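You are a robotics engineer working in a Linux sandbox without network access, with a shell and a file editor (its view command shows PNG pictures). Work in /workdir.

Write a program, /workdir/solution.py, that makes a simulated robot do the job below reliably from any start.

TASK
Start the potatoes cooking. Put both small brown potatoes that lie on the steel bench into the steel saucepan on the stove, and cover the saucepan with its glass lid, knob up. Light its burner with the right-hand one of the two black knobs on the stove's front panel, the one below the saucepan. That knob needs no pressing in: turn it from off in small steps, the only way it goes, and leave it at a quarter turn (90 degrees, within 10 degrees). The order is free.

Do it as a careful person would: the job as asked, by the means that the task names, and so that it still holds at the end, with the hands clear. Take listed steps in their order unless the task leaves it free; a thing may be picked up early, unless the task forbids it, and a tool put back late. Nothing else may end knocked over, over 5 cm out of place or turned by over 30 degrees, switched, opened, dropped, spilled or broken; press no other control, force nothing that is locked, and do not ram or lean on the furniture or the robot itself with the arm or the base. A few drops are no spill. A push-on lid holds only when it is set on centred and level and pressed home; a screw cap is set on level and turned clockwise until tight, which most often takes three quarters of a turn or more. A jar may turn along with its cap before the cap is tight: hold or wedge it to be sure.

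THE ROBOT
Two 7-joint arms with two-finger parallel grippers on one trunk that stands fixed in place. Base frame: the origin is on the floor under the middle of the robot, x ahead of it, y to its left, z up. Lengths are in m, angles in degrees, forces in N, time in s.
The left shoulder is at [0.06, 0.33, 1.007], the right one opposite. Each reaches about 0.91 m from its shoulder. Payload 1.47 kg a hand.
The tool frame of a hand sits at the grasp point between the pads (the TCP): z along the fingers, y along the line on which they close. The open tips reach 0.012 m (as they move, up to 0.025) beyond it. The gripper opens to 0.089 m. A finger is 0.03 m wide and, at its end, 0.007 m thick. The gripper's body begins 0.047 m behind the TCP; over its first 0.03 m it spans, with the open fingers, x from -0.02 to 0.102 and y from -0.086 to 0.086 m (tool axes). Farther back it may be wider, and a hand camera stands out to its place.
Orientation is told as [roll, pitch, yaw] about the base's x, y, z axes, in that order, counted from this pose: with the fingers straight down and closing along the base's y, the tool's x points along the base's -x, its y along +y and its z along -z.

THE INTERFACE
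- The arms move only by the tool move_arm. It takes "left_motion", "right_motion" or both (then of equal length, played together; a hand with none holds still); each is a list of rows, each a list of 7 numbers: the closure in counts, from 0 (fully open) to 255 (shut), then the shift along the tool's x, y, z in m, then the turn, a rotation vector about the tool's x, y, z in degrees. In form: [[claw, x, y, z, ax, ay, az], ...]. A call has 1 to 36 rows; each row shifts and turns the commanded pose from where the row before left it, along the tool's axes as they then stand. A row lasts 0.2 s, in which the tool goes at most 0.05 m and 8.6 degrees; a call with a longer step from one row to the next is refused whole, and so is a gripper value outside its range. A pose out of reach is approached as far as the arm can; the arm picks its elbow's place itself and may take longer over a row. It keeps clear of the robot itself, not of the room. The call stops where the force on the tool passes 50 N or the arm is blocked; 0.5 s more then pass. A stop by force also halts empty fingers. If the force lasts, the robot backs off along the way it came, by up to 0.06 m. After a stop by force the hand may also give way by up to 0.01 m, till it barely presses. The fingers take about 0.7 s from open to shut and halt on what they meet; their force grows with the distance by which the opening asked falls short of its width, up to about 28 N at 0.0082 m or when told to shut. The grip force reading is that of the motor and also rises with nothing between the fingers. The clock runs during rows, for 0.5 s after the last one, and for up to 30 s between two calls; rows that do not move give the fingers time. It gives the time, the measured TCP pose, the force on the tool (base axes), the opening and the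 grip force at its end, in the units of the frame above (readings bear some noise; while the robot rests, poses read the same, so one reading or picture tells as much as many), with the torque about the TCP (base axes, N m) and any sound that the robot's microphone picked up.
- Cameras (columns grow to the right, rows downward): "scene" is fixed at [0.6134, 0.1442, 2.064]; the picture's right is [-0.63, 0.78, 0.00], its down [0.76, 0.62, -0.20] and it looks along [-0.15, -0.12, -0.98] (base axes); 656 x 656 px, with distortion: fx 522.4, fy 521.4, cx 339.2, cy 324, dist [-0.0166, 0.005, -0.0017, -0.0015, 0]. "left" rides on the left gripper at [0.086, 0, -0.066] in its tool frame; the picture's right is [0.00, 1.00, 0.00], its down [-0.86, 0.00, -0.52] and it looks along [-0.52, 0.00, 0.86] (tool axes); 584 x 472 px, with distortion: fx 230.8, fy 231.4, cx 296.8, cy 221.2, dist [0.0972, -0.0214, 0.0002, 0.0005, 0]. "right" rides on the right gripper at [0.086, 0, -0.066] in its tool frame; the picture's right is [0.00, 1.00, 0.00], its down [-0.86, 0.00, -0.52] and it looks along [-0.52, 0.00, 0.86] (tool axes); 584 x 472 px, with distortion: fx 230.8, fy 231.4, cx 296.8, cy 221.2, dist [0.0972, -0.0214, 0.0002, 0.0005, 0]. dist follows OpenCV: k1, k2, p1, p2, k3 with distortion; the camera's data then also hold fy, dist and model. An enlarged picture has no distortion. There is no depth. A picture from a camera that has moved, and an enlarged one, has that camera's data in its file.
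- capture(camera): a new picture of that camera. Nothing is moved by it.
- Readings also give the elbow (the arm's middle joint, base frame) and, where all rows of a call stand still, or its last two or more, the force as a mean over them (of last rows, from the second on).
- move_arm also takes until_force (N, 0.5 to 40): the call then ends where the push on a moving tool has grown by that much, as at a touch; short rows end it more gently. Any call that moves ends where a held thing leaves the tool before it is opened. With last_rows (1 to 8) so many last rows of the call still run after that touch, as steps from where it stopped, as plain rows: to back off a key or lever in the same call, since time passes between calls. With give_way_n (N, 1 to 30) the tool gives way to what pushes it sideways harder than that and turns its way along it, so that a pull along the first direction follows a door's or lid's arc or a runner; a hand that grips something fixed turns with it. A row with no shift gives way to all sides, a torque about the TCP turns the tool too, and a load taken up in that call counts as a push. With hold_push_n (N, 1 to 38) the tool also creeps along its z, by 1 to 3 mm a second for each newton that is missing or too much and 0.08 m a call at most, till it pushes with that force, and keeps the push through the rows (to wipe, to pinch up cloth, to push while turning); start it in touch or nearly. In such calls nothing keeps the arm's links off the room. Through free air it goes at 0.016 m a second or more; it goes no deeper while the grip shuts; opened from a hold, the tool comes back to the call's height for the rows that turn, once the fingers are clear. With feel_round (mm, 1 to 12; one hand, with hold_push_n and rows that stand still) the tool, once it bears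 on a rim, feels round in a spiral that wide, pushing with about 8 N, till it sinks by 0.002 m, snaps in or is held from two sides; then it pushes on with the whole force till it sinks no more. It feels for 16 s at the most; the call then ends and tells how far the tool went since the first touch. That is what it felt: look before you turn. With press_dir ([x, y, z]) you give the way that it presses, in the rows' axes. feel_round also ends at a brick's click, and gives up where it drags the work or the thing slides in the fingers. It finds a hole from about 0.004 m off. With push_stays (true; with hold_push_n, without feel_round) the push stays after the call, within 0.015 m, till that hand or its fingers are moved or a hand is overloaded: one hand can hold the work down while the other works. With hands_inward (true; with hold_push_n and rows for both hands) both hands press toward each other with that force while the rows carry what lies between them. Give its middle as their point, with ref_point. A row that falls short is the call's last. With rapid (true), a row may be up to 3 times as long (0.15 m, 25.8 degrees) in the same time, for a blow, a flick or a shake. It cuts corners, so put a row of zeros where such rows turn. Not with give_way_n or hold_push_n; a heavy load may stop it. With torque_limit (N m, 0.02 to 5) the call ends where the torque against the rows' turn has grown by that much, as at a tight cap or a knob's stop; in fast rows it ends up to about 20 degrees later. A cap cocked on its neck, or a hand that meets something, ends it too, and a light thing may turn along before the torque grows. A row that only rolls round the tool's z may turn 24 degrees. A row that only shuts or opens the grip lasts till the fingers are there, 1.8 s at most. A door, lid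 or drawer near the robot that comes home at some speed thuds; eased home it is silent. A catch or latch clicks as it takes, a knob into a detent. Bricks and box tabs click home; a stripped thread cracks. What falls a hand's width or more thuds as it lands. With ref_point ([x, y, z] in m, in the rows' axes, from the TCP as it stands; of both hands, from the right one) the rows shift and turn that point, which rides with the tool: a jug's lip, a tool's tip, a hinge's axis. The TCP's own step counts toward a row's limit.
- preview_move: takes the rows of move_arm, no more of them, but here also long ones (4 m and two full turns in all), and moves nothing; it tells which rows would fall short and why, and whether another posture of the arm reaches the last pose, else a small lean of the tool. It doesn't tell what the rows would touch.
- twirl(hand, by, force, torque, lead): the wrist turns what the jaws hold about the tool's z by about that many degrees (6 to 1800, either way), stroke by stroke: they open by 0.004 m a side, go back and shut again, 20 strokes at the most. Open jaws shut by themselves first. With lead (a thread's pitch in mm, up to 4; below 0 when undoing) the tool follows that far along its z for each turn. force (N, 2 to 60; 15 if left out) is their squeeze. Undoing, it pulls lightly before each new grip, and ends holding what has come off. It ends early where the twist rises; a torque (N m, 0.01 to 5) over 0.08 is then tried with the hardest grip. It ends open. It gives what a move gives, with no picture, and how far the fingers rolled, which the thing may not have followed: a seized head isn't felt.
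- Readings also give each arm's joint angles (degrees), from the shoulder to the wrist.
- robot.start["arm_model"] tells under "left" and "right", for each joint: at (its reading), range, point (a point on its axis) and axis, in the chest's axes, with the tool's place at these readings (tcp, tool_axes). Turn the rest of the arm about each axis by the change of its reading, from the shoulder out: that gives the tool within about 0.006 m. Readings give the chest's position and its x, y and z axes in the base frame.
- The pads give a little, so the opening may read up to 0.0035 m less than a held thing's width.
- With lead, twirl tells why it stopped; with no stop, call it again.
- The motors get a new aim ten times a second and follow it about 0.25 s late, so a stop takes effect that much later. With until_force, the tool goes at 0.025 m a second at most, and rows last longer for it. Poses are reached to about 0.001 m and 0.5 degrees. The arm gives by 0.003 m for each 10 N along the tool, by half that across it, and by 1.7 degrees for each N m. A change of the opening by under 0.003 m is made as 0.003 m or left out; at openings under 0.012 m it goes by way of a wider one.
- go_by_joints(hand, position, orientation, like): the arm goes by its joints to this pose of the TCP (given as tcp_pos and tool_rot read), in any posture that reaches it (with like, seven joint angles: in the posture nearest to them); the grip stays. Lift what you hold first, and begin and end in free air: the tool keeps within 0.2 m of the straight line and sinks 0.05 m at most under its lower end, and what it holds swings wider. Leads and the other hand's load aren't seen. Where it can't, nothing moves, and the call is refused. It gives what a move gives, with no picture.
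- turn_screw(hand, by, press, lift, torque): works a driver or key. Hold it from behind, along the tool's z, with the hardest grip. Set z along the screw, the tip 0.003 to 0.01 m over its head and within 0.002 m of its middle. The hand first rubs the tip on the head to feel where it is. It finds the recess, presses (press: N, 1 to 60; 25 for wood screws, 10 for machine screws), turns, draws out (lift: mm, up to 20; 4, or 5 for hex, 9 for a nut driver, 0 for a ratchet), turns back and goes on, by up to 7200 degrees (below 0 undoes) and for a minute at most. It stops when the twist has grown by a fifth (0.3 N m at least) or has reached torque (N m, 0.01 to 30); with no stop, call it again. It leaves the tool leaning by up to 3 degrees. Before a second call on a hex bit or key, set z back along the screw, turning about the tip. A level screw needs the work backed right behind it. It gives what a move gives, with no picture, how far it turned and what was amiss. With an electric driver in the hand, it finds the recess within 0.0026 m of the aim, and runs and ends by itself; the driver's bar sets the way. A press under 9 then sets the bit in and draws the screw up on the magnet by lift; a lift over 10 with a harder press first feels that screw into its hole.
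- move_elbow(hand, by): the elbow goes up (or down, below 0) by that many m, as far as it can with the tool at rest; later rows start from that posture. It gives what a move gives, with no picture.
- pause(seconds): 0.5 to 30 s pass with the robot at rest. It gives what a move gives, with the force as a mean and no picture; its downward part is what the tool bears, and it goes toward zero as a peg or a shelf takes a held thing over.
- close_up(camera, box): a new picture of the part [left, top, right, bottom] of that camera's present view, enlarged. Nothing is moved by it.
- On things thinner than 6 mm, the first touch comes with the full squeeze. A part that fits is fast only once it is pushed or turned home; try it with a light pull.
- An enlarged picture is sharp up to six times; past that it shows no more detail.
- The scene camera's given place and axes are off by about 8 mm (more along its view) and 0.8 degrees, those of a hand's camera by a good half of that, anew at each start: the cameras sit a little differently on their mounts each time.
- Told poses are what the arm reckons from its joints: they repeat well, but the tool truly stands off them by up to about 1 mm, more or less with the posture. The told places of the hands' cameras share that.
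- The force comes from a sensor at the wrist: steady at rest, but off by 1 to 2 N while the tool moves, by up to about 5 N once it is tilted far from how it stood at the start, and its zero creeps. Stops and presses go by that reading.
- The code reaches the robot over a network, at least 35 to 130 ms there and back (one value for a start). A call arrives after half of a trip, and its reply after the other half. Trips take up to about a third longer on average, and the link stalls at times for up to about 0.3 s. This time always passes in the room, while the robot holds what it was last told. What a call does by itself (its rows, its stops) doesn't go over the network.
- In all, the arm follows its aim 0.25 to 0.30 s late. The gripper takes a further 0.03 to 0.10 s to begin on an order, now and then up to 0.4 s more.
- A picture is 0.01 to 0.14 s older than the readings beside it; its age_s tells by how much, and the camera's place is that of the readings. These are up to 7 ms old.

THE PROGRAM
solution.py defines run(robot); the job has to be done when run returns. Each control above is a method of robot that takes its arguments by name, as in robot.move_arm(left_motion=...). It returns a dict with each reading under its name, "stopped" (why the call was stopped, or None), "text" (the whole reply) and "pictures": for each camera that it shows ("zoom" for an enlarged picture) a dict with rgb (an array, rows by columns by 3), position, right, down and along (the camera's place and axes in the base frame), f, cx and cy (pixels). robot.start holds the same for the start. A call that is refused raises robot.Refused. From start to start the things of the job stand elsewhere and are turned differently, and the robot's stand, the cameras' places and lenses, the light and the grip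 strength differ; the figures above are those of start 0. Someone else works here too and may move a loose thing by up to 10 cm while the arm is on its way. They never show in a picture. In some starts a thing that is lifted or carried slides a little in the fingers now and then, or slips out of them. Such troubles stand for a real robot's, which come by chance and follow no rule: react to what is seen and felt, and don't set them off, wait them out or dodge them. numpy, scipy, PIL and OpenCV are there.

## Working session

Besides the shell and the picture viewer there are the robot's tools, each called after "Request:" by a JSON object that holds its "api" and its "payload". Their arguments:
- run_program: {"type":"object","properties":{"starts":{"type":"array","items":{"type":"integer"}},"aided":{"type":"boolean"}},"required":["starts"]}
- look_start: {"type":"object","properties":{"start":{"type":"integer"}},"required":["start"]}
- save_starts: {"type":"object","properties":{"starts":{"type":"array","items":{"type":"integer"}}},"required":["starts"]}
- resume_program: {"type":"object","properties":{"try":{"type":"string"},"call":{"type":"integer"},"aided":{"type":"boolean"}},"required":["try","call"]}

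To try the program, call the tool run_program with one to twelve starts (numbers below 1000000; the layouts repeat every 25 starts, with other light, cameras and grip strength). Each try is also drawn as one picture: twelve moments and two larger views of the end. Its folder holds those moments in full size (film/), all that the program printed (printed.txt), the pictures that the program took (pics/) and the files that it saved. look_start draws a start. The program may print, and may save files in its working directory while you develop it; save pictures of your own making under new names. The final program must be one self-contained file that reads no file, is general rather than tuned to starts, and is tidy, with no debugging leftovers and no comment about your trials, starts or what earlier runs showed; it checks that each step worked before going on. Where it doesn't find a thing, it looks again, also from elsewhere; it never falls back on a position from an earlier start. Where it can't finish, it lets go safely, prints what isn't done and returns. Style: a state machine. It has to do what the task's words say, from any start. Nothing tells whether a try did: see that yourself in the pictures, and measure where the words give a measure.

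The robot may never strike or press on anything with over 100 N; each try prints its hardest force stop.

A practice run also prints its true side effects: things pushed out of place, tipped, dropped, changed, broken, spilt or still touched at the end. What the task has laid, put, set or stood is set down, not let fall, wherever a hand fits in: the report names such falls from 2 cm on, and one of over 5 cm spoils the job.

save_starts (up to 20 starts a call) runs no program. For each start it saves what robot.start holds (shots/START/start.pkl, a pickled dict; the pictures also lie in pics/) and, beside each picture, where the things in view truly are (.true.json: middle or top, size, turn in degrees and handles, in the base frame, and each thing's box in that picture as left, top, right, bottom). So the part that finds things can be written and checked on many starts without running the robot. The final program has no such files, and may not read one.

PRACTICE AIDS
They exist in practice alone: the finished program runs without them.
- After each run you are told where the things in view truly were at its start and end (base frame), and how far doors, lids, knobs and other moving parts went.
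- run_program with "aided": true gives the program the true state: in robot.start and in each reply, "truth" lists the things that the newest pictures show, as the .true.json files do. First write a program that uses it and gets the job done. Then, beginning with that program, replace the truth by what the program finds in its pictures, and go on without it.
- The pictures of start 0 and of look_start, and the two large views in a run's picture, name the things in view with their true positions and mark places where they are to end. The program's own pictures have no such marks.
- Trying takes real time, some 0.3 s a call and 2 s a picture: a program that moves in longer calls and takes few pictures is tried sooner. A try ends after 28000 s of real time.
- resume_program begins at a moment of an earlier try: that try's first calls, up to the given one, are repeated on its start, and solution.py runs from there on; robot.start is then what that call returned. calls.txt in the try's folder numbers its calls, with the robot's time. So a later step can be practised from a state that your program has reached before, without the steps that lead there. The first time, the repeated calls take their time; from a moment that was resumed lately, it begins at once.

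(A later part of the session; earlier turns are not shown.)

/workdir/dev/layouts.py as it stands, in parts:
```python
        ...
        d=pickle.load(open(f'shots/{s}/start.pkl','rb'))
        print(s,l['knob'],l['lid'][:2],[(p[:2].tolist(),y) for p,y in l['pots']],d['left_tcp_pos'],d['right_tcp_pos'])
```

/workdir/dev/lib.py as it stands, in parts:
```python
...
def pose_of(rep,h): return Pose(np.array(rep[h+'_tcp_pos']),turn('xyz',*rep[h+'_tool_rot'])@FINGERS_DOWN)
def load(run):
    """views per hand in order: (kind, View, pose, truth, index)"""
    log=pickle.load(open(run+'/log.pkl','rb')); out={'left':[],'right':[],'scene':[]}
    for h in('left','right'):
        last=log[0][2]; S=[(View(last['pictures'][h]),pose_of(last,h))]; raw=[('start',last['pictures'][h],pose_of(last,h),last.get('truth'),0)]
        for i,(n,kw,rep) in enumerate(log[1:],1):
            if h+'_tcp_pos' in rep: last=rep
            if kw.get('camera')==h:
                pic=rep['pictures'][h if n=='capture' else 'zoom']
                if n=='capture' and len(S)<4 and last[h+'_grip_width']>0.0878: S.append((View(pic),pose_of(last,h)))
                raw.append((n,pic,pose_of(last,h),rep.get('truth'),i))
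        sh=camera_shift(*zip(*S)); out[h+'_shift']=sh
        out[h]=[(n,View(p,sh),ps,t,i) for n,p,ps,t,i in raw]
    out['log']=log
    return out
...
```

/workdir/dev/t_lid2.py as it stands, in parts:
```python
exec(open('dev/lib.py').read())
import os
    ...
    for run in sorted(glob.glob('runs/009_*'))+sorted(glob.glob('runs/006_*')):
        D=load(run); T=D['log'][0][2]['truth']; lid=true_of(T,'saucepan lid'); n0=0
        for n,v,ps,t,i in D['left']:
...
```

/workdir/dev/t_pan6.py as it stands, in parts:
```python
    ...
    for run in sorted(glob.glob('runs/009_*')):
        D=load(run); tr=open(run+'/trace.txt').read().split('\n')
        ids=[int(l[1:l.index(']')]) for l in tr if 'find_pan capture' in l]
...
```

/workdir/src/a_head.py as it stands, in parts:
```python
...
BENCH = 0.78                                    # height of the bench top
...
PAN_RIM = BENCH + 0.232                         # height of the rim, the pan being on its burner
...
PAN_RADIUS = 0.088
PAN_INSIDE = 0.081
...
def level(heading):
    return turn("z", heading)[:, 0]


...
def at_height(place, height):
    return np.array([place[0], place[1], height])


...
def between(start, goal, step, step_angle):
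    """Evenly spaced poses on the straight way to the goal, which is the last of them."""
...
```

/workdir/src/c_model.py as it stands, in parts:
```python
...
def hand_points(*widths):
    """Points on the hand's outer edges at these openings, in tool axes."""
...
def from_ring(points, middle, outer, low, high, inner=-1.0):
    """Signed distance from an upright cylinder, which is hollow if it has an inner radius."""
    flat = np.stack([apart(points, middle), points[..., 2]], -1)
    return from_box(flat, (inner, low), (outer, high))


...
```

View /workdir/v/a.png

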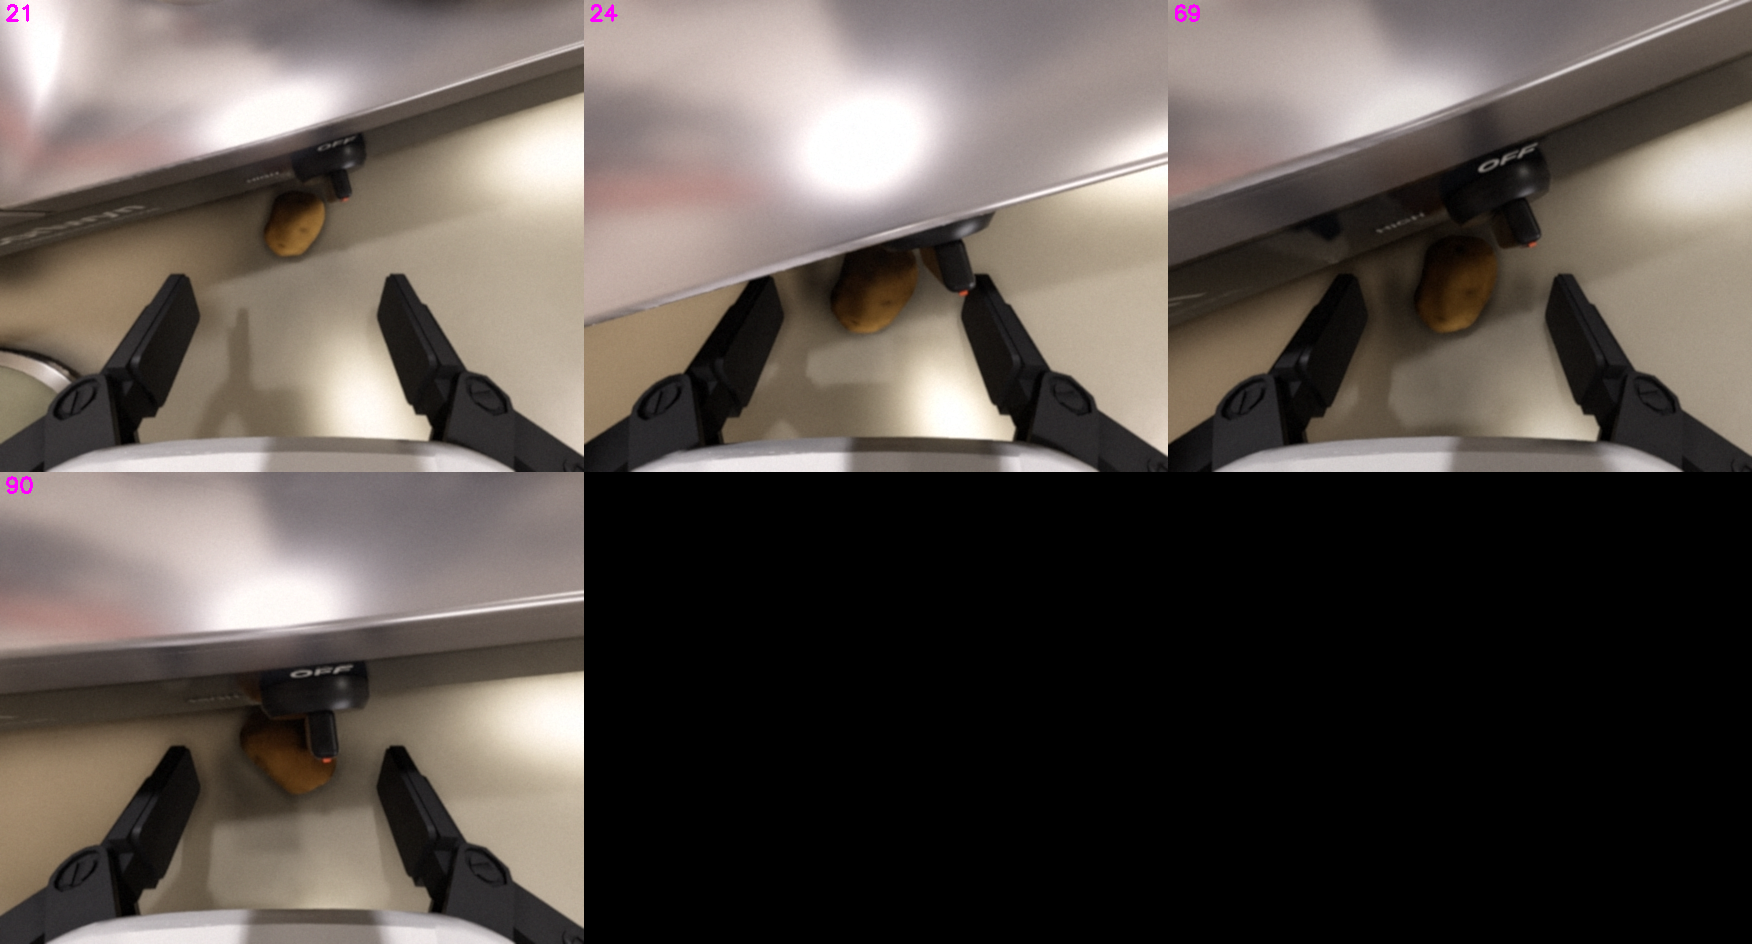

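```bash
cd /workdir; cat > dev/t_clear.py <<'EOF'
exec(open('dev/lib.py').read())
for run in sys.argv[1:]:
    log=pickle.load(open(run+'/log.pkl','rb')); tr=open(run+'/trace.txt').read().split('\n')
    ids=[int(l[1:l.index(']')]) for l in tr if 'release_potato mo' in l]
    for i in ids:
        a,b=log[i-1][2],log[i][2]
        if 'right_tcp_pos' not in a or b['right_tcp_pos'][2]-a['right_tcp_pos'][2]<0.05: continue
        pans=[[x for x in r['truth'] if x['name']=='saucepan'] for r in (a,b)]
        c=[at_height(np.array(p[0]['centre'])-0.0855*level(p[0]['yaw'])+[-0.001,-0.002,0],PAN_RIM) for p in pans]
        H=hand_points(a['right_grip_width']); out=[]
        for ps in [pose_of(a,'right')]+between(pose_of(a,'right'),pose_of(b,'right'),0.008,5):
            d=from_ring(ps.place+H@ps.axes.T,c[0],PAN_RADIUS,BENCH,PAN_RIM,PAN_INSIDE); out.append((d.min()*1000,H[d.argmin()]*1000))
        j=np.argmin([o[0] for o in out])
        print(run[5:],i,'moved',(c[1]-c[0])[:2]*1000,'clear',np.array([o[0] for o in out]).round(),'at',out[j][1].round())
    last={}
    for i,(n,kw,rep) in enumerate(log):
        for x in rep.get('truth') or []:
            if x['name'] in last and np.linalg.norm(np.subtract(x['centre'],last[x['name']]))>0.01 and x['centre'][2]<0.83 and last[x['name']][2]<0.83 and 'potato' not in x['name']: print('   moved',i,x['name'],last[x['name']],x['centre'])
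            last[x['name']]=x['centre']
    P=None
    for i,(n,kw,rep) in enumerate(log):
        p=[x for x in rep.get('truth') or [] if 'potato' in x['name']]
        if i==0: print('  ',[(x['name'],x['centre']) for x in p])
EOF
python3 dev/t_clear.py runs/009_*
```

```text
009_start0 71 moved [-4.5 -0.3] clear [ 5.  5.  6.  3.  1. -1. -1. -0.  6. 12. 18. 24. 30. 37. 43.] at [  8. -71. -47.]
009_start0 91 moved [-2.8 -1.8] clear [ 5.  3.  6.  5.  3.  0. -2. -2.  5. 11. 18. 23. 30. 36. 43.] at [  8.  70. -46.]
   moved 4 chip of garlic [0.68, -0.31, 0.797] [0.695, -0.293, 0.797]
   moved 5 piece of spring onion [0.666, -0.328, 0.794] [0.665, -0.289, 0.797]
   moved 5 chip of garlic [0.695, -0.293, 0.797] [0.653, -0.316, 0.794]
   moved 5 chip of garlic [0.653, -0.316, 0.794] [0.657, -0.303, 0.79]
   moved 5 chip of garlic [0.657, -0.303, 0.79] [0.68, -0.31, 0.797]
   moved 5 piece of spring onion [0.665, -0.289, 0.797] [0.666, -0.328, 0.794]
   moved 5 chip of garlic [0.68, -0.31, 0.797] [0.695, -0.293, 0.797]
   moved 5 piece of spring onion [0.666, -0.328, 0.794] [0.701, -0.277, 0.793]
   moved 8 chip of garlic [0.695, -0.293, 0.797] [0.711, -0.291, 0.795]
   moved 8 chip of garlic [0.711, -0.291, 0.795] [0.695, -0.293, 0.797]
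   moved 8 chip of garlic [0.695, -0.293, 0.797] [0.705, -0.303, 0.793]
   moved 8 chip of garlic [0.705, -0.303, 0.793] [0.68, -0.31, 0.797]
   moved 8 piece of spring onion [0.701, -0.277, 0.793] [0.694, -0.309, 0.792]
   moved 9 chip of garlic [0.68, -0.31, 0.797] [0.695, -0.293, 0.797]
   moved 9 chip of garlic [0.695, -0.293, 0.797] [0.705, -0.303, 0.793]
   moved 9 chip of garlic [0.705, -0.303, 0.793] [0.68, -0.31, 0.797]
   moved 9 chip of garlic [0.68, -0.31, 0.797] [0.701, -0.323, 0.794]
   moved 10 chip of garlic [0.701, -0.323, 0.794] [0.68, -0.31, 0.797]
   moved 10 piece of spring onion [0.694, -0.309, 0.792] [0.666, -0.328, 0.794]
   moved 10 chip of garlic [0.68, -0.31, 0.797] [0.695, -0.293, 0.797]
   moved 11 chip of garlic [0.695, -0.293, 0.797] [0.68, -0.31, 0.797]
   moved 11 chip of garlic [0.68, -0.31, 0.797] [0.695, -0.293, 0.797]
   moved 16 chip of garlic [0.695, -0.293, 0.797] [0.68, -0.31, 0.797]
   moved 16 chip of garlic [0.68, -0.31, 0.797] [0.695, -0.293, 0.797]
   moved 17 piece of spring onion [0.666, -0.328, 0.794] [0.665, -0.289, 0.797]
   moved 17 chip of garlic [0.695, -0.293, 0.797] [0.657, -0.303, 0.79]
   moved 17 piece of spring onion [0.665, -0.289, 0.797] [0.665, -0.306, 0.796]
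   moved 17 chip of garlic [0.657, -0.303, 0.79] [0.68, -0.31, 0.797]
   moved 17 piece of spring onion [0.665, -0.306, 0.796] [0.666, -0.328, 0.794]
   moved 17 chip of garlic [0.68, -0.31, 0.797] [0.695, -0.293, 0.797]
   moved 17 piece of spring onion [0.666, -0.328, 0.794] [0.701, -0.277, 0.793]
   moved 18 chip of garlic [0.695, -0.293, 0.797] [0.657, -0.303, 0.79]
   moved 18 piece of spring onion [0.701, -0.277, 0.793] [0.665, -0.306, 0.796]
   moved 18 piece of spring onion [0.665, -0.306, 0.796] [0.666, -0.328, 0.794]
   moved 18 piece of spring onion [0.666, -0.328, 0.794] [0.665, -0.289, 0.797]
   moved 18 piece of spring onion [0.665, -0.289, 0.797] [0.676, -0.326, 0.792]
   moved 18 chip of garlic [0.657, -0.303, 0.79] [0.68, -0.31, 0.797]
   moved 18 chip of garlic [0.68, -0.31, 0.797] [0.682, -0.324, 0.796]
   moved 18 piece of spring onion [0.676, -0.326, 0.792] [0.685, -0.333, 0.795]
   moved 18 piece of spring onion [0.685, -0.333, 0.795] [0.694, -0.309, 0.792]
   moved 18 chip of garlic [0.682, -0.324, 0.796] [0.695, -0.293, 0.797]
   moved 19 piece of spring onion [0.694, -0.309, 0.792] [0.666, -0.328, 0.794]
   moved 19 piece of spring onion [0.666, -0.328, 0.794] [0.676, -0.326, 0.792]
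   moved 19 chip of garlic [0.695, -0.293, 0.797] [0.68, -0.31, 0.797]
   moved 19 piece of spring onion [0.676, -0.326, 0.792] [0.685, -0.333, 0.795]
   moved 19 piece of spring onion [0.685, -0.333, 0.795] [0.694, -0.309, 0.792]
   moved 19 chip of garlic [0.68, -0.31, 0.797] [0.695, -0.293, 0.797]
   moved 19 chip of garlic [0.695, -0.293, 0.797] [0.701, -0.323, 0.794]
   moved 19 chip of garlic [0.701, -0.323, 0.794] [0.705, -0.303, 0.793]
   moved 20 piece of spring onion [0.694, -0.309, 0.792] [0.666, -0.328, 0.794]
   moved 20 piece of spring onion [0.666, -0.328, 0.794] [0.676, -0.326, 0.792]
   moved 20 chip of garlic [0.705, -0.303, 0.793] [0.68, -0.31, 0.797]
   moved 20 piece of spring onion [0.676, -0.326, 0.792] [0.685, -0.333, 0.795]
   moved 20 piece of spring onion [0.685, -0.333, 0.795] [0.694, -0.309, 0.792]
   moved 20 chip of garlic [0.68, -0.31, 0.797] [0.695, -0.293, 0.797]
   moved 20 chip of garlic [0.695, -0.293, 0.797] [0.701, -0.323, 0.794]
   moved 20 chip of garlic [0.701, -0.323, 0.794] [0.705, -0.303, 0.793]
   moved 21 piece of spring onion [0.694, -0.309, 0.792] [0.666, -0.328, 0.794]
   moved 21 piece of spring onion [0.666, -0.328, 0.794] [0.676, -0.326, 0.792]
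   moved 21 chip of garlic [0.705, -0.303, 0.793] [0.68, -0.31, 0.797]
   moved 21 piece of spring onion [0.676, -0.326, 0.792] [0.685, -0.333, 0.795]
   moved 21 piece of spring onion [0.685, -0.333, 0.795] [0.694, -0.309, 0.792]
   moved 21 chip of garlic [0.68, -0.31, 0.797] [0.695, -0.293, 0.797]
   moved 21 chip of garlic [0.695, -0.293, 0.797] [0.701, -0.323, 0.794]
   moved 21 chip of garlic [0.701, -0.323, 0.794] [0.705, -0.303, 0.793]
   moved 22 piece of spring onion [0.694, -0.309, 0.792] [0.666, -0.328, 0.794]
   moved 22 piece of spring onion [0.666, -0.328, 0.794] [0.676, -0.326, 0.792]
   moved 22 chip of garlic [0.705, -0.303, 0.793] [0.68, -0.31, 0.797]
   moved 22 piece of spring onion [0.676, -0.326, 0.792] [0.685, -0.333, 0.795]
   moved 22 piece of spring onion [0.685, -0.333, 0.795] [0.694, -0.309, 0.792]
   moved 22 chip of garlic [0.68, -0.31, 0.797] [0.695, -0.293, 0.797]
   moved 22 chip of garlic [0.695, -0.293, 0.797] [0.701, -0.323, 0.794]
   moved 22 chip of garlic [0.701, -0.323, 0.794] [0.705, -0.303, 0.793]
   moved 23 piece of spring onion [0.694, -0.309, 0.792] [0.666, -0.328, 0.794]
   moved 23 piece of spring onion [0.666, -0.328, 0.794] [0.676, -0.326, 0.792]
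   moved 23 chip of garlic [0.705, -0.303, 0.793] [0.68, -0.31, 0.797]
   moved 23 piece of spring onion [0.676, -0.326, 0.792] [0.685, -0.333, 0.795]
   moved 23 piece of spring onion [0.685, -0.333, 0.795] [0.694, -0.309, 0.792]
   moved 23 chip of garlic [0.68, -0.31, 0.797] [0.695, -0.293, 0.797]
   moved 23 chip of garlic [0.695, -0.293, 0.797] [0.701, -0.323, 0.794]
   moved 23 chip of garlic [0.701, -0.323, 0.794] [0.705, -0.303, 0.793]
   moved 24 piece of spring onion [0.694, -0.309, 0.792] [0.666, -0.328, 0.794]
   moved 24 piece of spring onion [0.666, -0.328, 0.794] [0.676, -0.326, 0.792]
   moved 24 chip of garlic [0.705, -0.303, 0.793] [0.68, -0.31, 0.797]
   moved 24 piece of spring onion [0.676, -0.326, 0.792] [0.685, -0.333, 0.795]
   moved 24 piece of spring onion [0.685, -0.333, 0.795] [0.694, -0.309, 0.792]
   moved 24 chip of garlic [0.68, -0.31, 0.797] [0.695, -0.293, 0.797]
   moved 24 chip of garlic [0.695, -0.293, 0.797] [0.701, -0.323, 0.794]
   moved 24 chip of garlic [0.701, -0.323, 0.794] [0.705, -0.303, 0.793]
   moved 25 chip of garlic [0.705, -0.303, 0.793] [0.695, -0.293, 0.797]
   moved 25 chip of garlic [0.695, -0.293, 0.797] [0.68, -0.31, 0.797]
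   moved 28 chip of garlic [0.68, -0.31, 0.797] [0.695, -0.293, 0.797]
   moved 28 chip of garlic [0.695, -0.293, 0.797] [0.68, -0.31, 0.797]
   moved 28 chip of garlic [0.68, -0.31, 0.797] [0.705, -0.303, 0.793]
   moved 28 piece of spring onion [0.694, -0.309, 0.792] [0.666, -0.328, 0.794]
   moved 28 piece of spring onion [0.666, -0.328, 0.794] [0.676, -0.326, 0.792]
   moved 28 chip of garlic [0.705, -0.303, 0.793] [0.701, -0.323, 0.794]
   moved 29 chip of garlic [0.701, -0.323, 0.794] [0.695, -0.293, 0.797]
   moved 29 chip of garlic [0.695, -0.293, 0.797] [0.68, -0.31, 0.797]
   moved 29 piece of spring onion [0.676, -0.326, 0.792] [0.694, -0.309, 0.792]
   moved 29 chip of garlic [0.68, -0.31, 0.797] [0.705, -0.303, 0.793]
   moved 29 piece of spring onion [0.694, -0.309, 0.792] [0.666, -0.328, 0.794]
   moved 29 piece of spring onion [0.666, -0.328, 0.794] [0.676, -0.326, 0.792]
   moved 29 chip of garlic [0.705, -0.303, 0.793] [0.701, -0.323, 0.794]
   moved 30 chip of garlic [0.701, -0.323, 0.794] [0.695, -0.293, 0.797]
   moved 30 chip of garlic [0.695, -0.293, 0.797] [0.68, -0.31, 0.797]
   moved 30 piece of spring onion [0.676, -0.326, 0.792] [0.694, -0.309, 0.792]
   moved 30 chip of garlic [0.68, -0.31, 0.797] [0.705, -0.303, 0.793]
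   moved 30 piece of spring onion [0.694, -0.309, 0.792] [0.666, -0.328, 0.794]
   moved 30 piece of spring onion [0.666, -0.328, 0.794] [0.676, -0.326, 0.792]
   moved 30 chip of garlic [0.705, -0.303, 0.793] [0.701, -0.323, 0.794]
   moved 31 chip of garlic [0.701, -0.323, 0.794] [0.695, -0.293, 0.797]
   moved 31 chip of garlic [0.695, -0.293, 0.797] [0.68, -0.31, 0.797]
   moved 31 piece of spring onion [0.676, -0.326, 0.792] [0.694, -0.309, 0.792]
   moved 31 piece of spring onion [0.694, -0.309, 0.792] [0.666, -0.328, 0.794]
   moved 31 chip of garlic [0.68, -0.31, 0.797] [0.705, -0.303, 0.793]
   moved 31 piece of spring onion [0.666, -0.328, 0.794] [0.676, -0.326, 0.792]
   moved 31 piece of spring onion [0.676, -0.326, 0.792] [0.685, -0.333, 0.795]
   moved 31 chip of garlic [0.705, -0.303, 0.793] [0.701, -0.323, 0.794]
   moved 32 chip of garlic [0.701, -0.323, 0.794] [0.695, -0.293, 0.797]
   moved 32 chip of garlic [0.695, -0.293, 0.797] [0.705, -0.303, 0.793]
   moved 32 chip of garlic [0.705, -0.303, 0.793] [0.68, -0.31, 0.797]
   moved 32 piece of spring onion [0.685, -0.333, 0.795] [0.694, -0.309, 0.792]
   moved 32 chip of garlic [0.68, -0.31, 0.797] [0.701, -0.323, 0.794]
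   moved 33 chip of garlic [0.701, -0.323, 0.794] [0.695, -0.293, 0.797]
   moved 33 chip of garlic [0.695, -0.293, 0.797] [0.705, -0.303, 0.793]
   moved 33 chip of garlic [0.705, -0.303, 0.793] [0.68, -0.31, 0.797]
   moved 33 chip of garlic [0.68, -0.31, 0.797] [0.701, -0.323, 0.794]
   moved 34 chip of garlic [0.701, -0.323, 0.794] [0.695, -0.293, 0.797]
   moved 34 chip of garlic [0.695, -0.293, 0.797] [0.705, -0.303, 0.793]
   moved 34 chip of garlic [0.705, -0.303, 0.793] [0.68, -0.31, 0.797]
   moved 34 chip of garlic [0.68, -0.31, 0.797] [0.701, -0.323, 0.794]
   moved 35 chip of garlic [0.701, -0.323, 0.794] [0.695, -0.293, 0.797]
   moved 35 chip of garlic [0.695, -0.293, 0.797] [0.705, -0.303, 0.793]
   moved 35 chip of garlic [0.705, -0.303, 0.793] [0.68, -0.31, 0.797]
   moved 35 chip of garlic [0.68, -0.31, 0.797] [0.701, -0.323, 0.794]
   moved 36 chip of garlic [0.701, -0.323, 0.794] [0.68, -0.31, 0.797]
   moved 36 piece of spring onion [0.694, -0.309, 0.792] [0.666, -0.328, 0.794]
   moved 36 chip of garlic [0.68, -0.31, 0.797] [0.695, -0.293, 0.797]
   moved 37 chip of garlic [0.695, -0.293, 0.797] [0.68, -0.31, 0.797]
   moved 37 chip of garlic [0.68, -0.31, 0.797] [0.695, -0.293, 0.797]
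   moved 38 chip of garlic [0.695, -0.293, 0.797] [0.649, -0.299, 0.794]
   moved 38 piece of spring onion [0.666, -0.328, 0.794] [0.665, -0.289, 0.797]
   moved 38 chip of garlic [0.649, -0.299, 0.794] [0.653, -0.316, 0.794]
   moved 38 chip of garlic [0.653, -0.316, 0.794] [0.657, -0.303, 0.79]
   moved 38 chip of garlic [0.657, -0.303, 0.79] [0.68, -0.31, 0.797]
   moved 38 piece of spring onion [0.665, -0.289, 0.797] [0.666, -0.328, 0.794]
   moved 38 chip of garlic [0.68, -0.31, 0.797] [0.695, -0.293, 0.797]
   moved 38 piece of spring onion [0.666, -0.328, 0.794] [0.701, -0.277, 0.793]
   moved 39 piece of spring onion [0.701, -0.277, 0.793] [0.665, -0.289, 0.797]
   moved 39 chip of garlic [0.695, -0.293, 0.797] [0.649, -0.299, 0.794]
   moved 39 piece of spring onion [0.665, -0.289, 0.797] [0.701, -0.277, 0.793]
   moved 39 chip of garlic [0.657, -0.303, 0.79] [0.653, -0.316, 0.794]
   moved 39 chip of garlic [0.653, -0.316, 0.794] [0.695, -0.293, 0.797]
   moved 39 chip of garlic [0.695, -0.293, 0.797] [0.68, -0.31, 0.797]
   moved 40 chip of garlic [0.68, -0.31, 0.797] [0.695, -0.293, 0.797]
   moved 40 chip of garlic [0.695, -0.293, 0.797] [0.68, -0.31, 0.797]
   moved 40 piece of spring onion [0.701, -0.277, 0.793] [0.694, -0.309, 0.792]
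   moved 40 chip of garlic [0.68, -0.31, 0.797] [0.705, -0.303, 0.793]
   moved 40 piece of spring onion [0.694, -0.309, 0.792] [0.666, -0.328, 0.794]
   moved 40 piece of spring onion [0.666, -0.328, 0.794] [0.676, -0.326, 0.792]
   moved 41 chip of garlic [0.705, -0.303, 0.793] [0.695, -0.293, 0.797]
   moved 41 chip of garlic [0.695, -0.293, 0.797] [0.68, -0.31, 0.797]
   moved 41 piece of spring onion [0.676, -0.326, 0.792] [0.694, -0.309, 0.792]
   moved 41 chip of garlic [0.68, -0.31, 0.797] [0.705, -0.303, 0.793]
   moved 41 piece of spring onion [0.694, -0.309, 0.792] [0.666, -0.328, 0.794]
   moved 41 piece of spring onion [0.666, -0.328, 0.794] [0.676, -0.326, 0.792]
   moved 42 chip of garlic [0.705, -0.303, 0.793] [0.695, -0.293, 0.797]
   moved 42 chip of garlic [0.695, -0.293, 0.797] [0.68, -0.31, 0.797]
   moved 42 piece of spring onion [0.676, -0.326, 0.792] [0.694, -0.309, 0.792]
   moved 42 chip of garlic [0.68, -0.31, 0.797] [0.705, -0.303, 0.793]
   moved 42 piece of spring onion [0.694, -0.309, 0.792] [0.666, -0.328, 0.794]
   moved 42 piece of spring onion [0.666, -0.328, 0.794] [0.676, -0.326, 0.792]
   moved 42 chip of garlic [0.705, -0.303, 0.793] [0.701, -0.323, 0.794]
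   moved 43 chip of garlic [0.701, -0.323, 0.794] [0.695, -0.293, 0.797]
   moved 43 chip of garlic [0.695, -0.293, 0.797] [0.68, -0.31, 0.797]
   moved 43 piece of spring onion [0.676, -0.326, 0.792] [0.694, -0.309, 0.792]
   moved 43 chip of garlic [0.68, -0.31, 0.797] [0.705, -0.303, 0.793]
   moved 43 piece of spring onion [0.694, -0.309, 0.792] [0.666, -0.328, 0.794]
   moved 43 piece of spring onion [0.666, -0.328, 0.794] [0.676, -0.326, 0.792]
   moved 43 chip of garlic [0.705, -0.303, 0.793] [0.701, -0.323, 0.794]
   moved 44 chip of garlic [0.701, -0.323, 0.794] [0.695, -0.293, 0.797]
   moved 44 chip of garlic [0.695, -0.293, 0.797] [0.68, -0.31, 0.797]
   moved 44 piece of spring onion [0.676, -0.326, 0.792] [0.694, -0.309, 0.792]
   moved 44 chip of garlic [0.68, -0.31, 0.797] [0.705, -0.303, 0.793]
   moved 44 piece of spring onion [0.694, -0.309, 0.792] [0.666, -0.328, 0.794]
   moved 44 piece of spring onion [0.666, -0.328, 0.794] [0.676, -0.326, 0.792]
   moved 44 chip of garlic [0.705, -0.303, 0.793] [0.701, -0.323, 0.794]
   moved 45 chip of garlic [0.701, -0.323, 0.794] [0.695, -0.293, 0.797]
   moved 45 chip of garlic [0.695, -0.293, 0.797] [0.68, -0.31, 0.797]
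   moved 45 piece of spring onion [0.676, -0.326, 0.792] [0.694, -0.309, 0.792]
   moved 45 chip of garlic [0.68, -0.31, 0.797] [0.705, -0.303, 0.793]
   moved 45 piece of spring onion [0.694, -0.309, 0.792] [0.666, -0.328, 0.794]
   moved 45 piece of spring onion [0.666, -0.328, 0.794] [0.676, -0.326, 0.792]
   moved 48 chip of garlic [0.705, -0.303, 0.793] [0.695, -0.293, 0.797]
   moved 48 chip of garlic [0.695, -0.293, 0.797] [0.68, -0.31, 0.797]
   moved 48 piece of spring onion [0.676, -0.326, 0.792] [0.694, -0.309, 0.792]
   moved 48 chip of garlic [0.68, -0.31, 0.797] [0.705, -0.303, 0.793]
< truncated lines 201-2050 >
... -0.373, 0.794] [0.682, -0.333, 0.794]
   moved 162 chip of garlic [0.688, -0.335, 0.793] [0.673, -0.345, 0.794]
   moved 163 piece of spring onion [0.665, -0.339, 0.797] [0.673, -0.323, 0.792]
   moved 163 piece of spring onion [0.673, -0.323, 0.792] [0.663, -0.33, 0.793]
   moved 163 piece of spring onion [0.663, -0.33, 0.793] [0.665, -0.339, 0.797]
   moved 163 chip of garlic [0.673, -0.345, 0.794] [0.682, -0.333, 0.794]
   moved 164 piece of spring onion [0.665, -0.339, 0.797] [0.673, -0.323, 0.792]
   moved 164 piece of spring onion [0.673, -0.323, 0.792] [0.663, -0.33, 0.793]
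   moved 164 piece of spring onion [0.663, -0.33, 0.793] [0.665, -0.339, 0.797]
   moved 165 piece of spring onion [0.665, -0.339, 0.797] [0.673, -0.323, 0.792]
   moved 165 piece of spring onion [0.673, -0.323, 0.792] [0.663, -0.33, 0.793]
   moved 165 piece of spring onion [0.663, -0.33, 0.793] [0.665, -0.339, 0.797]
   moved 166 piece of spring onion [0.665, -0.339, 0.797] [0.673, -0.323, 0.792]
   moved 166 piece of spring onion [0.673, -0.323, 0.792] [0.663, -0.33, 0.793]
   moved 166 piece of spring onion [0.663, -0.33, 0.793] [0.665, -0.339, 0.797]
   moved 166 chip of garlic [0.688, -0.335, 0.793] [0.673, -0.345, 0.794]
   moved 167 piece of spring onion [0.665, -0.339, 0.797] [0.673, -0.323, 0.792]
   moved 167 piece of spring onion [0.673, -0.323, 0.792] [0.663, -0.33, 0.793]
   moved 167 chip of garlic [0.673, -0.345, 0.794] [0.682, -0.333, 0.794]
   moved 167 piece of spring onion [0.663, -0.33, 0.793] [0.665, -0.339, 0.797]
   moved 168 piece of spring onion [0.665, -0.339, 0.797] [0.673, -0.323, 0.792]
   moved 168 piece of spring onion [0.673, -0.323, 0.792] [0.663, -0.33, 0.793]
   moved 168 piece of spring onion [0.663, -0.33, 0.793] [0.665, -0.339, 0.797]
   moved 169 piece of spring onion [0.665, -0.339, 0.797] [0.673, -0.323, 0.792]
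   moved 169 piece of spring onion [0.673, -0.323, 0.792] [0.663, -0.33, 0.793]
   moved 169 piece of spring onion [0.663, -0.33, 0.793] [0.665, -0.339, 0.797]
   moved 170 piece of spring onion [0.665, -0.339, 0.797] [0.673, -0.323, 0.792]
   moved 170 piece of spring onion [0.673, -0.323, 0.792] [0.663, -0.33, 0.793]
   moved 170 piece of spring onion [0.663, -0.33, 0.793] [0.665, -0.339, 0.797]
   moved 171 piece of spring onion [0.665, -0.339, 0.797] [0.673, -0.323, 0.792]
   moved 171 piece of spring onion [0.673, -0.323, 0.792] [0.663, -0.33, 0.793]
   moved 171 piece of spring onion [0.663, -0.33, 0.793] [0.665, -0.339, 0.797]
   moved 172 piece of spring onion [0.665, -0.339, 0.797] [0.673, -0.323, 0.792]
   moved 172 piece of spring onion [0.673, -0.323, 0.792] [0.663, -0.33, 0.793]
   moved 172 piece of spring onion [0.663, -0.33, 0.793] [0.665, -0.339, 0.797]
   moved 173 piece of spring onion [0.665, -0.339, 0.797] [0.673, -0.323, 0.792]
   moved 173 piece of spring onion [0.673, -0.323, 0.792] [0.663, -0.33, 0.793]
   moved 173 piece of spring onion [0.663, -0.33, 0.793] [0.665, -0.339, 0.797]
   moved 174 piece of spring onion [0.665, -0.339, 0.797] [0.673, -0.323, 0.792]
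   moved 174 piece of spring onion [0.673, -0.323, 0.792] [0.663, -0.33, 0.793]
   moved 174 piece of spring onion [0.663, -0.33, 0.793] [0.665, -0.339, 0.797]
   moved 175 piece of spring onion [0.665, -0.339, 0.797] [0.673, -0.323, 0.792]
   moved 175 piece of spring onion [0.673, -0.323, 0.792] [0.663, -0.33, 0.793]
   moved 175 piece of spring onion [0.663, -0.33, 0.793] [0.665, -0.339, 0.797]
   moved 176 piece of spring onion [0.665, -0.339, 0.797] [0.673, -0.323, 0.792]
   moved 176 piece of spring onion [0.673, -0.323, 0.792] [0.663, -0.33, 0.793]
   moved 176 piece of spring onion [0.663, -0.33, 0.793] [0.665, -0.339, 0.797]
   moved 177 piece of spring onion [0.665, -0.339, 0.797] [0.673, -0.323, 0.792]
   moved 177 piece of spring onion [0.673, -0.323, 0.792] [0.663, -0.33, 0.793]
   moved 177 piece of spring onion [0.663, -0.33, 0.793] [0.665, -0.339, 0.797]
   moved 178 piece of spring onion [0.665, -0.339, 0.797] [0.673, -0.323, 0.792]
   moved 178 piece of spring onion [0.673, -0.323, 0.792] [0.663, -0.33, 0.793]
   moved 178 piece of spring onion [0.663, -0.33, 0.793] [0.665, -0.339, 0.797]
   moved 179 piece of spring onion [0.665, -0.339, 0.797] [0.673, -0.323, 0.792]
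   moved 179 piece of spring onion [0.673, -0.323, 0.792] [0.663, -0.33, 0.793]
   moved 179 piece of spring onion [0.663, -0.33, 0.793] [0.665, -0.339, 0.797]
   moved 180 piece of spring onion [0.665, -0.339, 0.797] [0.673, -0.323, 0.792]
   moved 180 piece of spring onion [0.673, -0.323, 0.792] [0.663, -0.33, 0.793]
   moved 180 piece of spring onion [0.663, -0.33, 0.793] [0.665, -0.339, 0.797]
   moved 180 chip of garlic [0.688, -0.335, 0.793] [0.673, -0.345, 0.794]
   moved 181 piece of spring onion [0.665, -0.339, 0.797] [0.673, -0.323, 0.792]
   moved 181 piece of spring onion [0.673, -0.323, 0.792] [0.663, -0.33, 0.793]
   moved 181 piece of spring onion [0.663, -0.33, 0.793] [0.665, -0.339, 0.797]
   moved 181 chip of garlic [0.673, -0.345, 0.794] [0.682, -0.333, 0.794]
   moved 181 chip of garlic [0.688, -0.335, 0.793] [0.673, -0.345, 0.794]
   moved 182 piece of spring onion [0.665, -0.339, 0.797] [0.673, -0.323, 0.792]
   moved 182 piece of spring onion [0.673, -0.323, 0.792] [0.663, -0.33, 0.793]
   moved 182 piece of spring onion [0.663, -0.33, 0.793] [0.665, -0.339, 0.797]
   moved 182 chip of garlic [0.673, -0.345, 0.794] [0.682, -0.333, 0.794]
   moved 182 chip of garlic [0.688, -0.335, 0.793] [0.673, -0.345, 0.794]
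   moved 183 piece of spring onion [0.665, -0.339, 0.797] [0.673, -0.323, 0.792]
   moved 183 piece of spring onion [0.673, -0.323, 0.792] [0.663, -0.33, 0.793]
   moved 183 piece of spring onion [0.663, -0.33, 0.793] [0.665, -0.339, 0.797]
   moved 183 chip of garlic [0.673, -0.345, 0.794] [0.682, -0.333, 0.794]
   moved 183 chip of garlic [0.688, -0.335, 0.793] [0.673, -0.345, 0.794]
   moved 184 piece of spring onion [0.665, -0.339, 0.797] [0.663, -0.33, 0.793]
   moved 184 piece of spring onion [0.663, -0.33, 0.793] [0.665, -0.339, 0.797]
   moved 184 piece of spring onion [0.665, -0.339, 0.797] [0.673, -0.323, 0.792]
   [('new potato', [0.544, -0.062, 0.796]), ('new potato', [0.571, -0.202, 0.796])]
009_start9 29 moved [0. 0.] clear [ 9. 11. 10.  8. 11. 17. 22. 25. 26. 28. 31. 36. 42.] at [ -8.  71. -47.]
009_start9 47 moved [0. 0.] clear [14. 13. 13. 16. 21. 25. 27. 29. 34. 39. 45. 48.] at [  8.  69. -45.]
009_start9 50 moved [0. 0.] clear [ 9.  8.  7.  6.  8. 12. 19. 24. 26. 29. 33. 39. 42. 45.] at [  8.  73. -48.]
   moved 5 piece of spring onion [0.601, -0.327, 0.793] [0.563, -0.33, 0.793]
   moved 5 piece of spring onion [0.563, -0.33, 0.793] [0.565, -0.339, 0.797]
   moved 5 piece of spring onion [0.565, -0.339, 0.797] [0.583, -0.322, 0.792]
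   moved 8 piece of spring onion [0.583, -0.322, 0.792] [0.601, -0.327, 0.793]
   moved 8 chip of garlic [0.552, -0.329, 0.797] [0.611, -0.341, 0.795]
   moved 8 chip of garlic [0.611, -0.341, 0.795] [0.595, -0.343, 0.797]
   moved 9 chip of garlic [0.595, -0.343, 0.797] [0.611, -0.341, 0.795]
   moved 9 chip of garlic [0.611, -0.341, 0.795] [0.595, -0.343, 0.797]
   moved 16 chip of garlic [0.595, -0.343, 0.797] [0.552, -0.329, 0.797]
   moved 16 piece of spring onion [0.601, -0.327, 0.793] [0.563, -0.33, 0.793]
   moved 16 piece of spring onion [0.563, -0.33, 0.793] [0.565, -0.339, 0.797]
   moved 16 piece of spring onion [0.565, -0.339, 0.797] [0.583, -0.322, 0.792]
   moved 17 chip of garlic [0.552, -0.329, 0.797] [0.553, -0.366, 0.794]
   moved 17 chip of garlic [0.553, -0.366, 0.794] [0.549, -0.349, 0.794]
   moved 17 chip of garlic [0.549, -0.349, 0.794] [0.552, -0.329, 0.797]
   moved 17 chip of garlic [0.552, -0.329, 0.797] [0.557, -0.352, 0.79]
   moved 17 chip of garlic [0.557, -0.352, 0.79] [0.562, -0.367, 0.79]
   moved 17 piece of spring onion [0.583, -0.322, 0.792] [0.567, -0.378, 0.794]
   moved 17 piece of spring onion [0.567, -0.378, 0.794] [0.565, -0.356, 0.796]
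   moved 17 piece of spring onion [0.565, -0.356, 0.796] [0.565, -0.339, 0.797]
   moved 17 piece of spring onion [0.565, -0.339, 0.797] [0.563, -0.33, 0.793]
   moved 17 piece of spring onion [0.563, -0.33, 0.793] [0.576, -0.376, 0.792]
   moved 17 chip of garlic [0.562, -0.367, 0.79] [0.58, -0.36, 0.797]
   moved 18 chip of garlic [0.58, -0.36, 0.797] [0.582, -0.373, 0.796]
   moved 18 piece of spring onion [0.567, -0.378, 0.794] [0.586, -0.383, 0.795]
   moved 18 piece of spring onion [0.586, -0.383, 0.795] [0.594, -0.359, 0.792]
   moved 18 chip of garlic [0.582, -0.373, 0.796] [0.601, -0.372, 0.794]
   moved 18 chip of garlic [0.601, -0.372, 0.794] [0.595, -0.343, 0.797]
   moved 18 chip of garlic [0.595, -0.343, 0.797] [0.605, -0.353, 0.793]
   moved 18 piece of spring onion [0.594, -0.359, 0.792] [0.601, -0.327, 0.793]
   moved 18 chip of garlic [0.605, -0.353, 0.793] [0.611, -0.341, 0.795]
   moved 19 piece of spring onion [0.601, -0.327, 0.793] [0.567, -0.378, 0.794]
   moved 19 chip of garlic [0.611, -0.341, 0.795] [0.58, -0.36, 0.797]
   moved 19 chip of garlic [0.58, -0.36, 0.797] [0.582, -0.373, 0.796]
   moved 19 piece of spring onion [0.567, -0.378, 0.794] [0.586, -0.383, 0.795]
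   moved 19 piece of spring onion [0.586, -0.383, 0.795] [0.594, -0.359, 0.792]
   moved 19 chip of garlic [0.582, -0.373, 0.796] [0.601, -0.372, 0.794]
   moved 19 chip of garlic [0.601, -0.372, 0.794] [0.595, -0.343, 0.797]
   moved 19 chip of garlic [0.595, -0.343, 0.797] [0.605, -0.353, 0.793]
   moved 19 piece of spring onion [0.594, -0.359, 0.792] [0.601, -0.327, 0.793]
   moved 19 chip of garlic [0.605, -0.353, 0.793] [0.611, -0.341, 0.795]
   moved 20 piece of spring onion [0.601, -0.327, 0.793] [0.567, -0.378, 0.794]
   moved 20 chip of garlic [0.611, -0.341, 0.795] [0.58, -0.36, 0.797]
   moved 20 chip of garlic [0.58, -0.36, 0.797] [0.582, -0.373, 0.796]
   moved 20 piece of spring onion [0.567, -0.378, 0.794] [0.586, -0.383, 0.795]
   moved 20 piece of spring onion [0.586, -0.383, 0.795] [0.594, -0.359, 0.792]
   moved 20 chip of garlic [0.582, -0.373, 0.796] [0.601, -0.372, 0.794]
   moved 20 chip of garlic [0.601, -0.372, 0.794] [0.595, -0.343, 0.797]
   moved 20 chip of garlic [0.595, -0.343, 0.797] [0.605, -0.353, 0.793]
   moved 20 piece of spring onion [0.594, -0.359, 0.792] [0.601, -0.327, 0.793]
   moved 20 chip of garlic [0.605, -0.353, 0.793] [0.611, -0.341, 0.795]
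   moved 21 piece of spring onion [0.601, -0.327, 0.793] [0.567, -0.378, 0.794]
   moved 21 chip of garlic [0.611, -0.341, 0.795] [0.58, -0.36, 0.797]
   moved 21 chip of garlic [0.58, -0.36, 0.797] [0.582, -0.373, 0.796]
   moved 21 piece of spring onion [0.567, -0.378, 0.794] [0.586, -0.383, 0.795]
   moved 21 piece of spring onion [0.586, -0.383, 0.795] [0.594, -0.359, 0.792]
   moved 21 chip of garlic [0.582, -0.373, 0.796] [0.601, -0.372, 0.794]
   moved 21 chip of garlic [0.601, -0.372, 0.794] [0.595, -0.343, 0.797]
   moved 21 chip of garlic [0.595, -0.343, 0.797] [0.605, -0.353, 0.793]
   moved 21 piece of spring onion [0.594, -0.359, 0.792] [0.601, -0.327, 0.793]
   moved 21 chip of garlic [0.605, -0.353, 0.793] [0.611, -0.341, 0.795]
   moved 22 piece of spring onion [0.601, -0.327, 0.793] [0.567, -0.378, 0.794]
   moved 22 chip of garlic [0.611, -0.341, 0.795] [0.58, -0.36, 0.797]
   moved 22 chip of garlic [0.58, -0.36, 0.797] [0.582, -0.373, 0.796]
   moved 22 piece of spring onion [0.567, -0.378, 0.794] [0.586, -0.383, 0.795]
   moved 22 piece of spring onion [0.586, -0.383, 0.795] [0.594, -0.359, 0.792]
   moved 22 chip of garlic [0.582, -0.373, 0.796] [0.601, -0.372, 0.794]
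   moved 22 chip of garlic [0.601, -0.372, 0.794] [0.595, -0.343, 0.797]
   moved 22 chip of garlic [0.595, -0.343, 0.797] [0.605, -0.353, 0.793]
   moved 22 piece of spring onion [0.594, -0.359, 0.792] [0.601, -0.327, 0.793]
   moved 22 chip of garlic [0.605, -0.353, 0.793] [0.611, -0.341, 0.795]
   moved 23 piece of spring onion [0.601, -0.327, 0.793] [0.567, -0.378, 0.794]
   moved 23 chip of garlic [0.611, -0.341, 0.795] [0.58, -0.36, 0.797]
   moved 23 chip of garlic [0.58, -0.36, 0.797] [0.582, -0.373, 0.796]
   moved 23 piece of spring onion [0.567, -0.378, 0.794] [0.586, -0.383, 0.795]
   moved 23 piece of spring onion [0.586, -0.383, 0.795] [0.594, -0.359, 0.792]
   moved 23 chip of garlic [0.582, -0.373, 0.796] [0.601, -0.372, 0.794]
   moved 23 chip of garlic [0.601, -0.372, 0.794] [0.595, -0.343, 0.797]
   moved 23 chip of garlic [0.595, -0.343, 0.797] [0.605, -0.353, 0.793]
   moved 23 piece of spring onion [0.594, -0.359, 0.792] [0.601, -0.327, 0.793]
   moved 23 chip of garlic [0.605, -0.353, 0.793] [0.611, -0.341, 0.795]
   moved 30 chip of garlic [0.611, -0.341, 0.795] [0.595, -0.343, 0.797]
   moved 31 chip of garlic [0.595, -0.343, 0.797] [0.611, -0.341, 0.795]
   moved 31 chip of garlic [0.611, -0.341, 0.795] [0.595, -0.343, 0.797]
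   moved 32 chip of garlic [0.595, -0.343, 0.797] [0.611, -0.341, 0.795]
   moved 32 chip of garlic [0.611, -0.341, 0.795] [0.595, -0.343, 0.797]
   moved 33 chip of garlic [0.595, -0.343, 0.797] [0.611, -0.341, 0.795]
   moved 33 chip of garlic [0.611, -0.341, 0.795] [0.595, -0.343, 0.797]
   moved 35 chip of garlic [0.595, -0.343, 0.797] [0.552, -0.329, 0.797]
   moved 35 piece of spring onion [0.601, -0.327, 0.793] [0.563, -0.33, 0.793]
   moved 35 piece of spring onion [0.563, -0.33, 0.793] [0.565, -0.339, 0.797]
   moved 35 piece of spring onion [0.565, -0.339, 0.797] [0.583, -0.322, 0.792]
   moved 36 piece of spring onion [0.583, -0.322, 0.792] [0.563, -0.33, 0.793]
   moved 36 chip of garlic [0.552, -0.329, 0.797] [0.549, -0.349, 0.794]
   moved 36 piece of spring onion [0.563, -0.33, 0.793] [0.565, -0.339, 0.797]
   moved 36 piece of spring onion [0.565, -0.339, 0.797] [0.583, -0.322, 0.792]
   moved 46 piece of spring onion [0.583, -0.322, 0.792] [0.601, -0.327, 0.793]
   moved 46 chip of garlic [0.557, -0.352, 0.79] [0.611, -0.341, 0.795]
   moved 48 chip of garlic [0.611, -0.341, 0.795] [0.595, -0.343, 0.797]
   moved 49 chip of garlic [0.595, -0.343, 0.797] [0.611, -0.341, 0.795]
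   moved 49 chip of garlic [0.611, -0.341, 0.795] [0.595, -0.343, 0.797]
   moved 51 chip of garlic [0.595, -0.343, 0.797] [0.611, -0.341, 0.795]
   moved 51 chip of garlic [0.611, -0.341, 0.795] [0.595, -0.343, 0.797]
   moved 52 chip of garlic [0.595, -0.343, 0.797] [0.611, -0.341, 0.795]
   moved 52 chip of garlic [0.611, -0.341, 0.795] [0.595, -0.343, 0.797]
   moved 53 chip of garlic [0.595, -0.343, 0.797] [0.611, -0.341, 0.795]
   moved 53 chip of garlic [0.611, -0.341, 0.795] [0.595, -0.343, 0.797]
   moved 54 chip of garlic [0.595, -0.343, 0.797] [0.611, -0.341, 0.795]
   moved 54 chip of garlic [0.611, -0.341, 0.795] [0.595, -0.343, 0.797]
   moved 57 piece of spring onion [0.601, -0.327, 0.793] [0.567, -0.378, 0.794]
   [('new potato', [0.251, -0.087, 0.796]), ('new potato', [0.282, -0.423, 0.796])]
```

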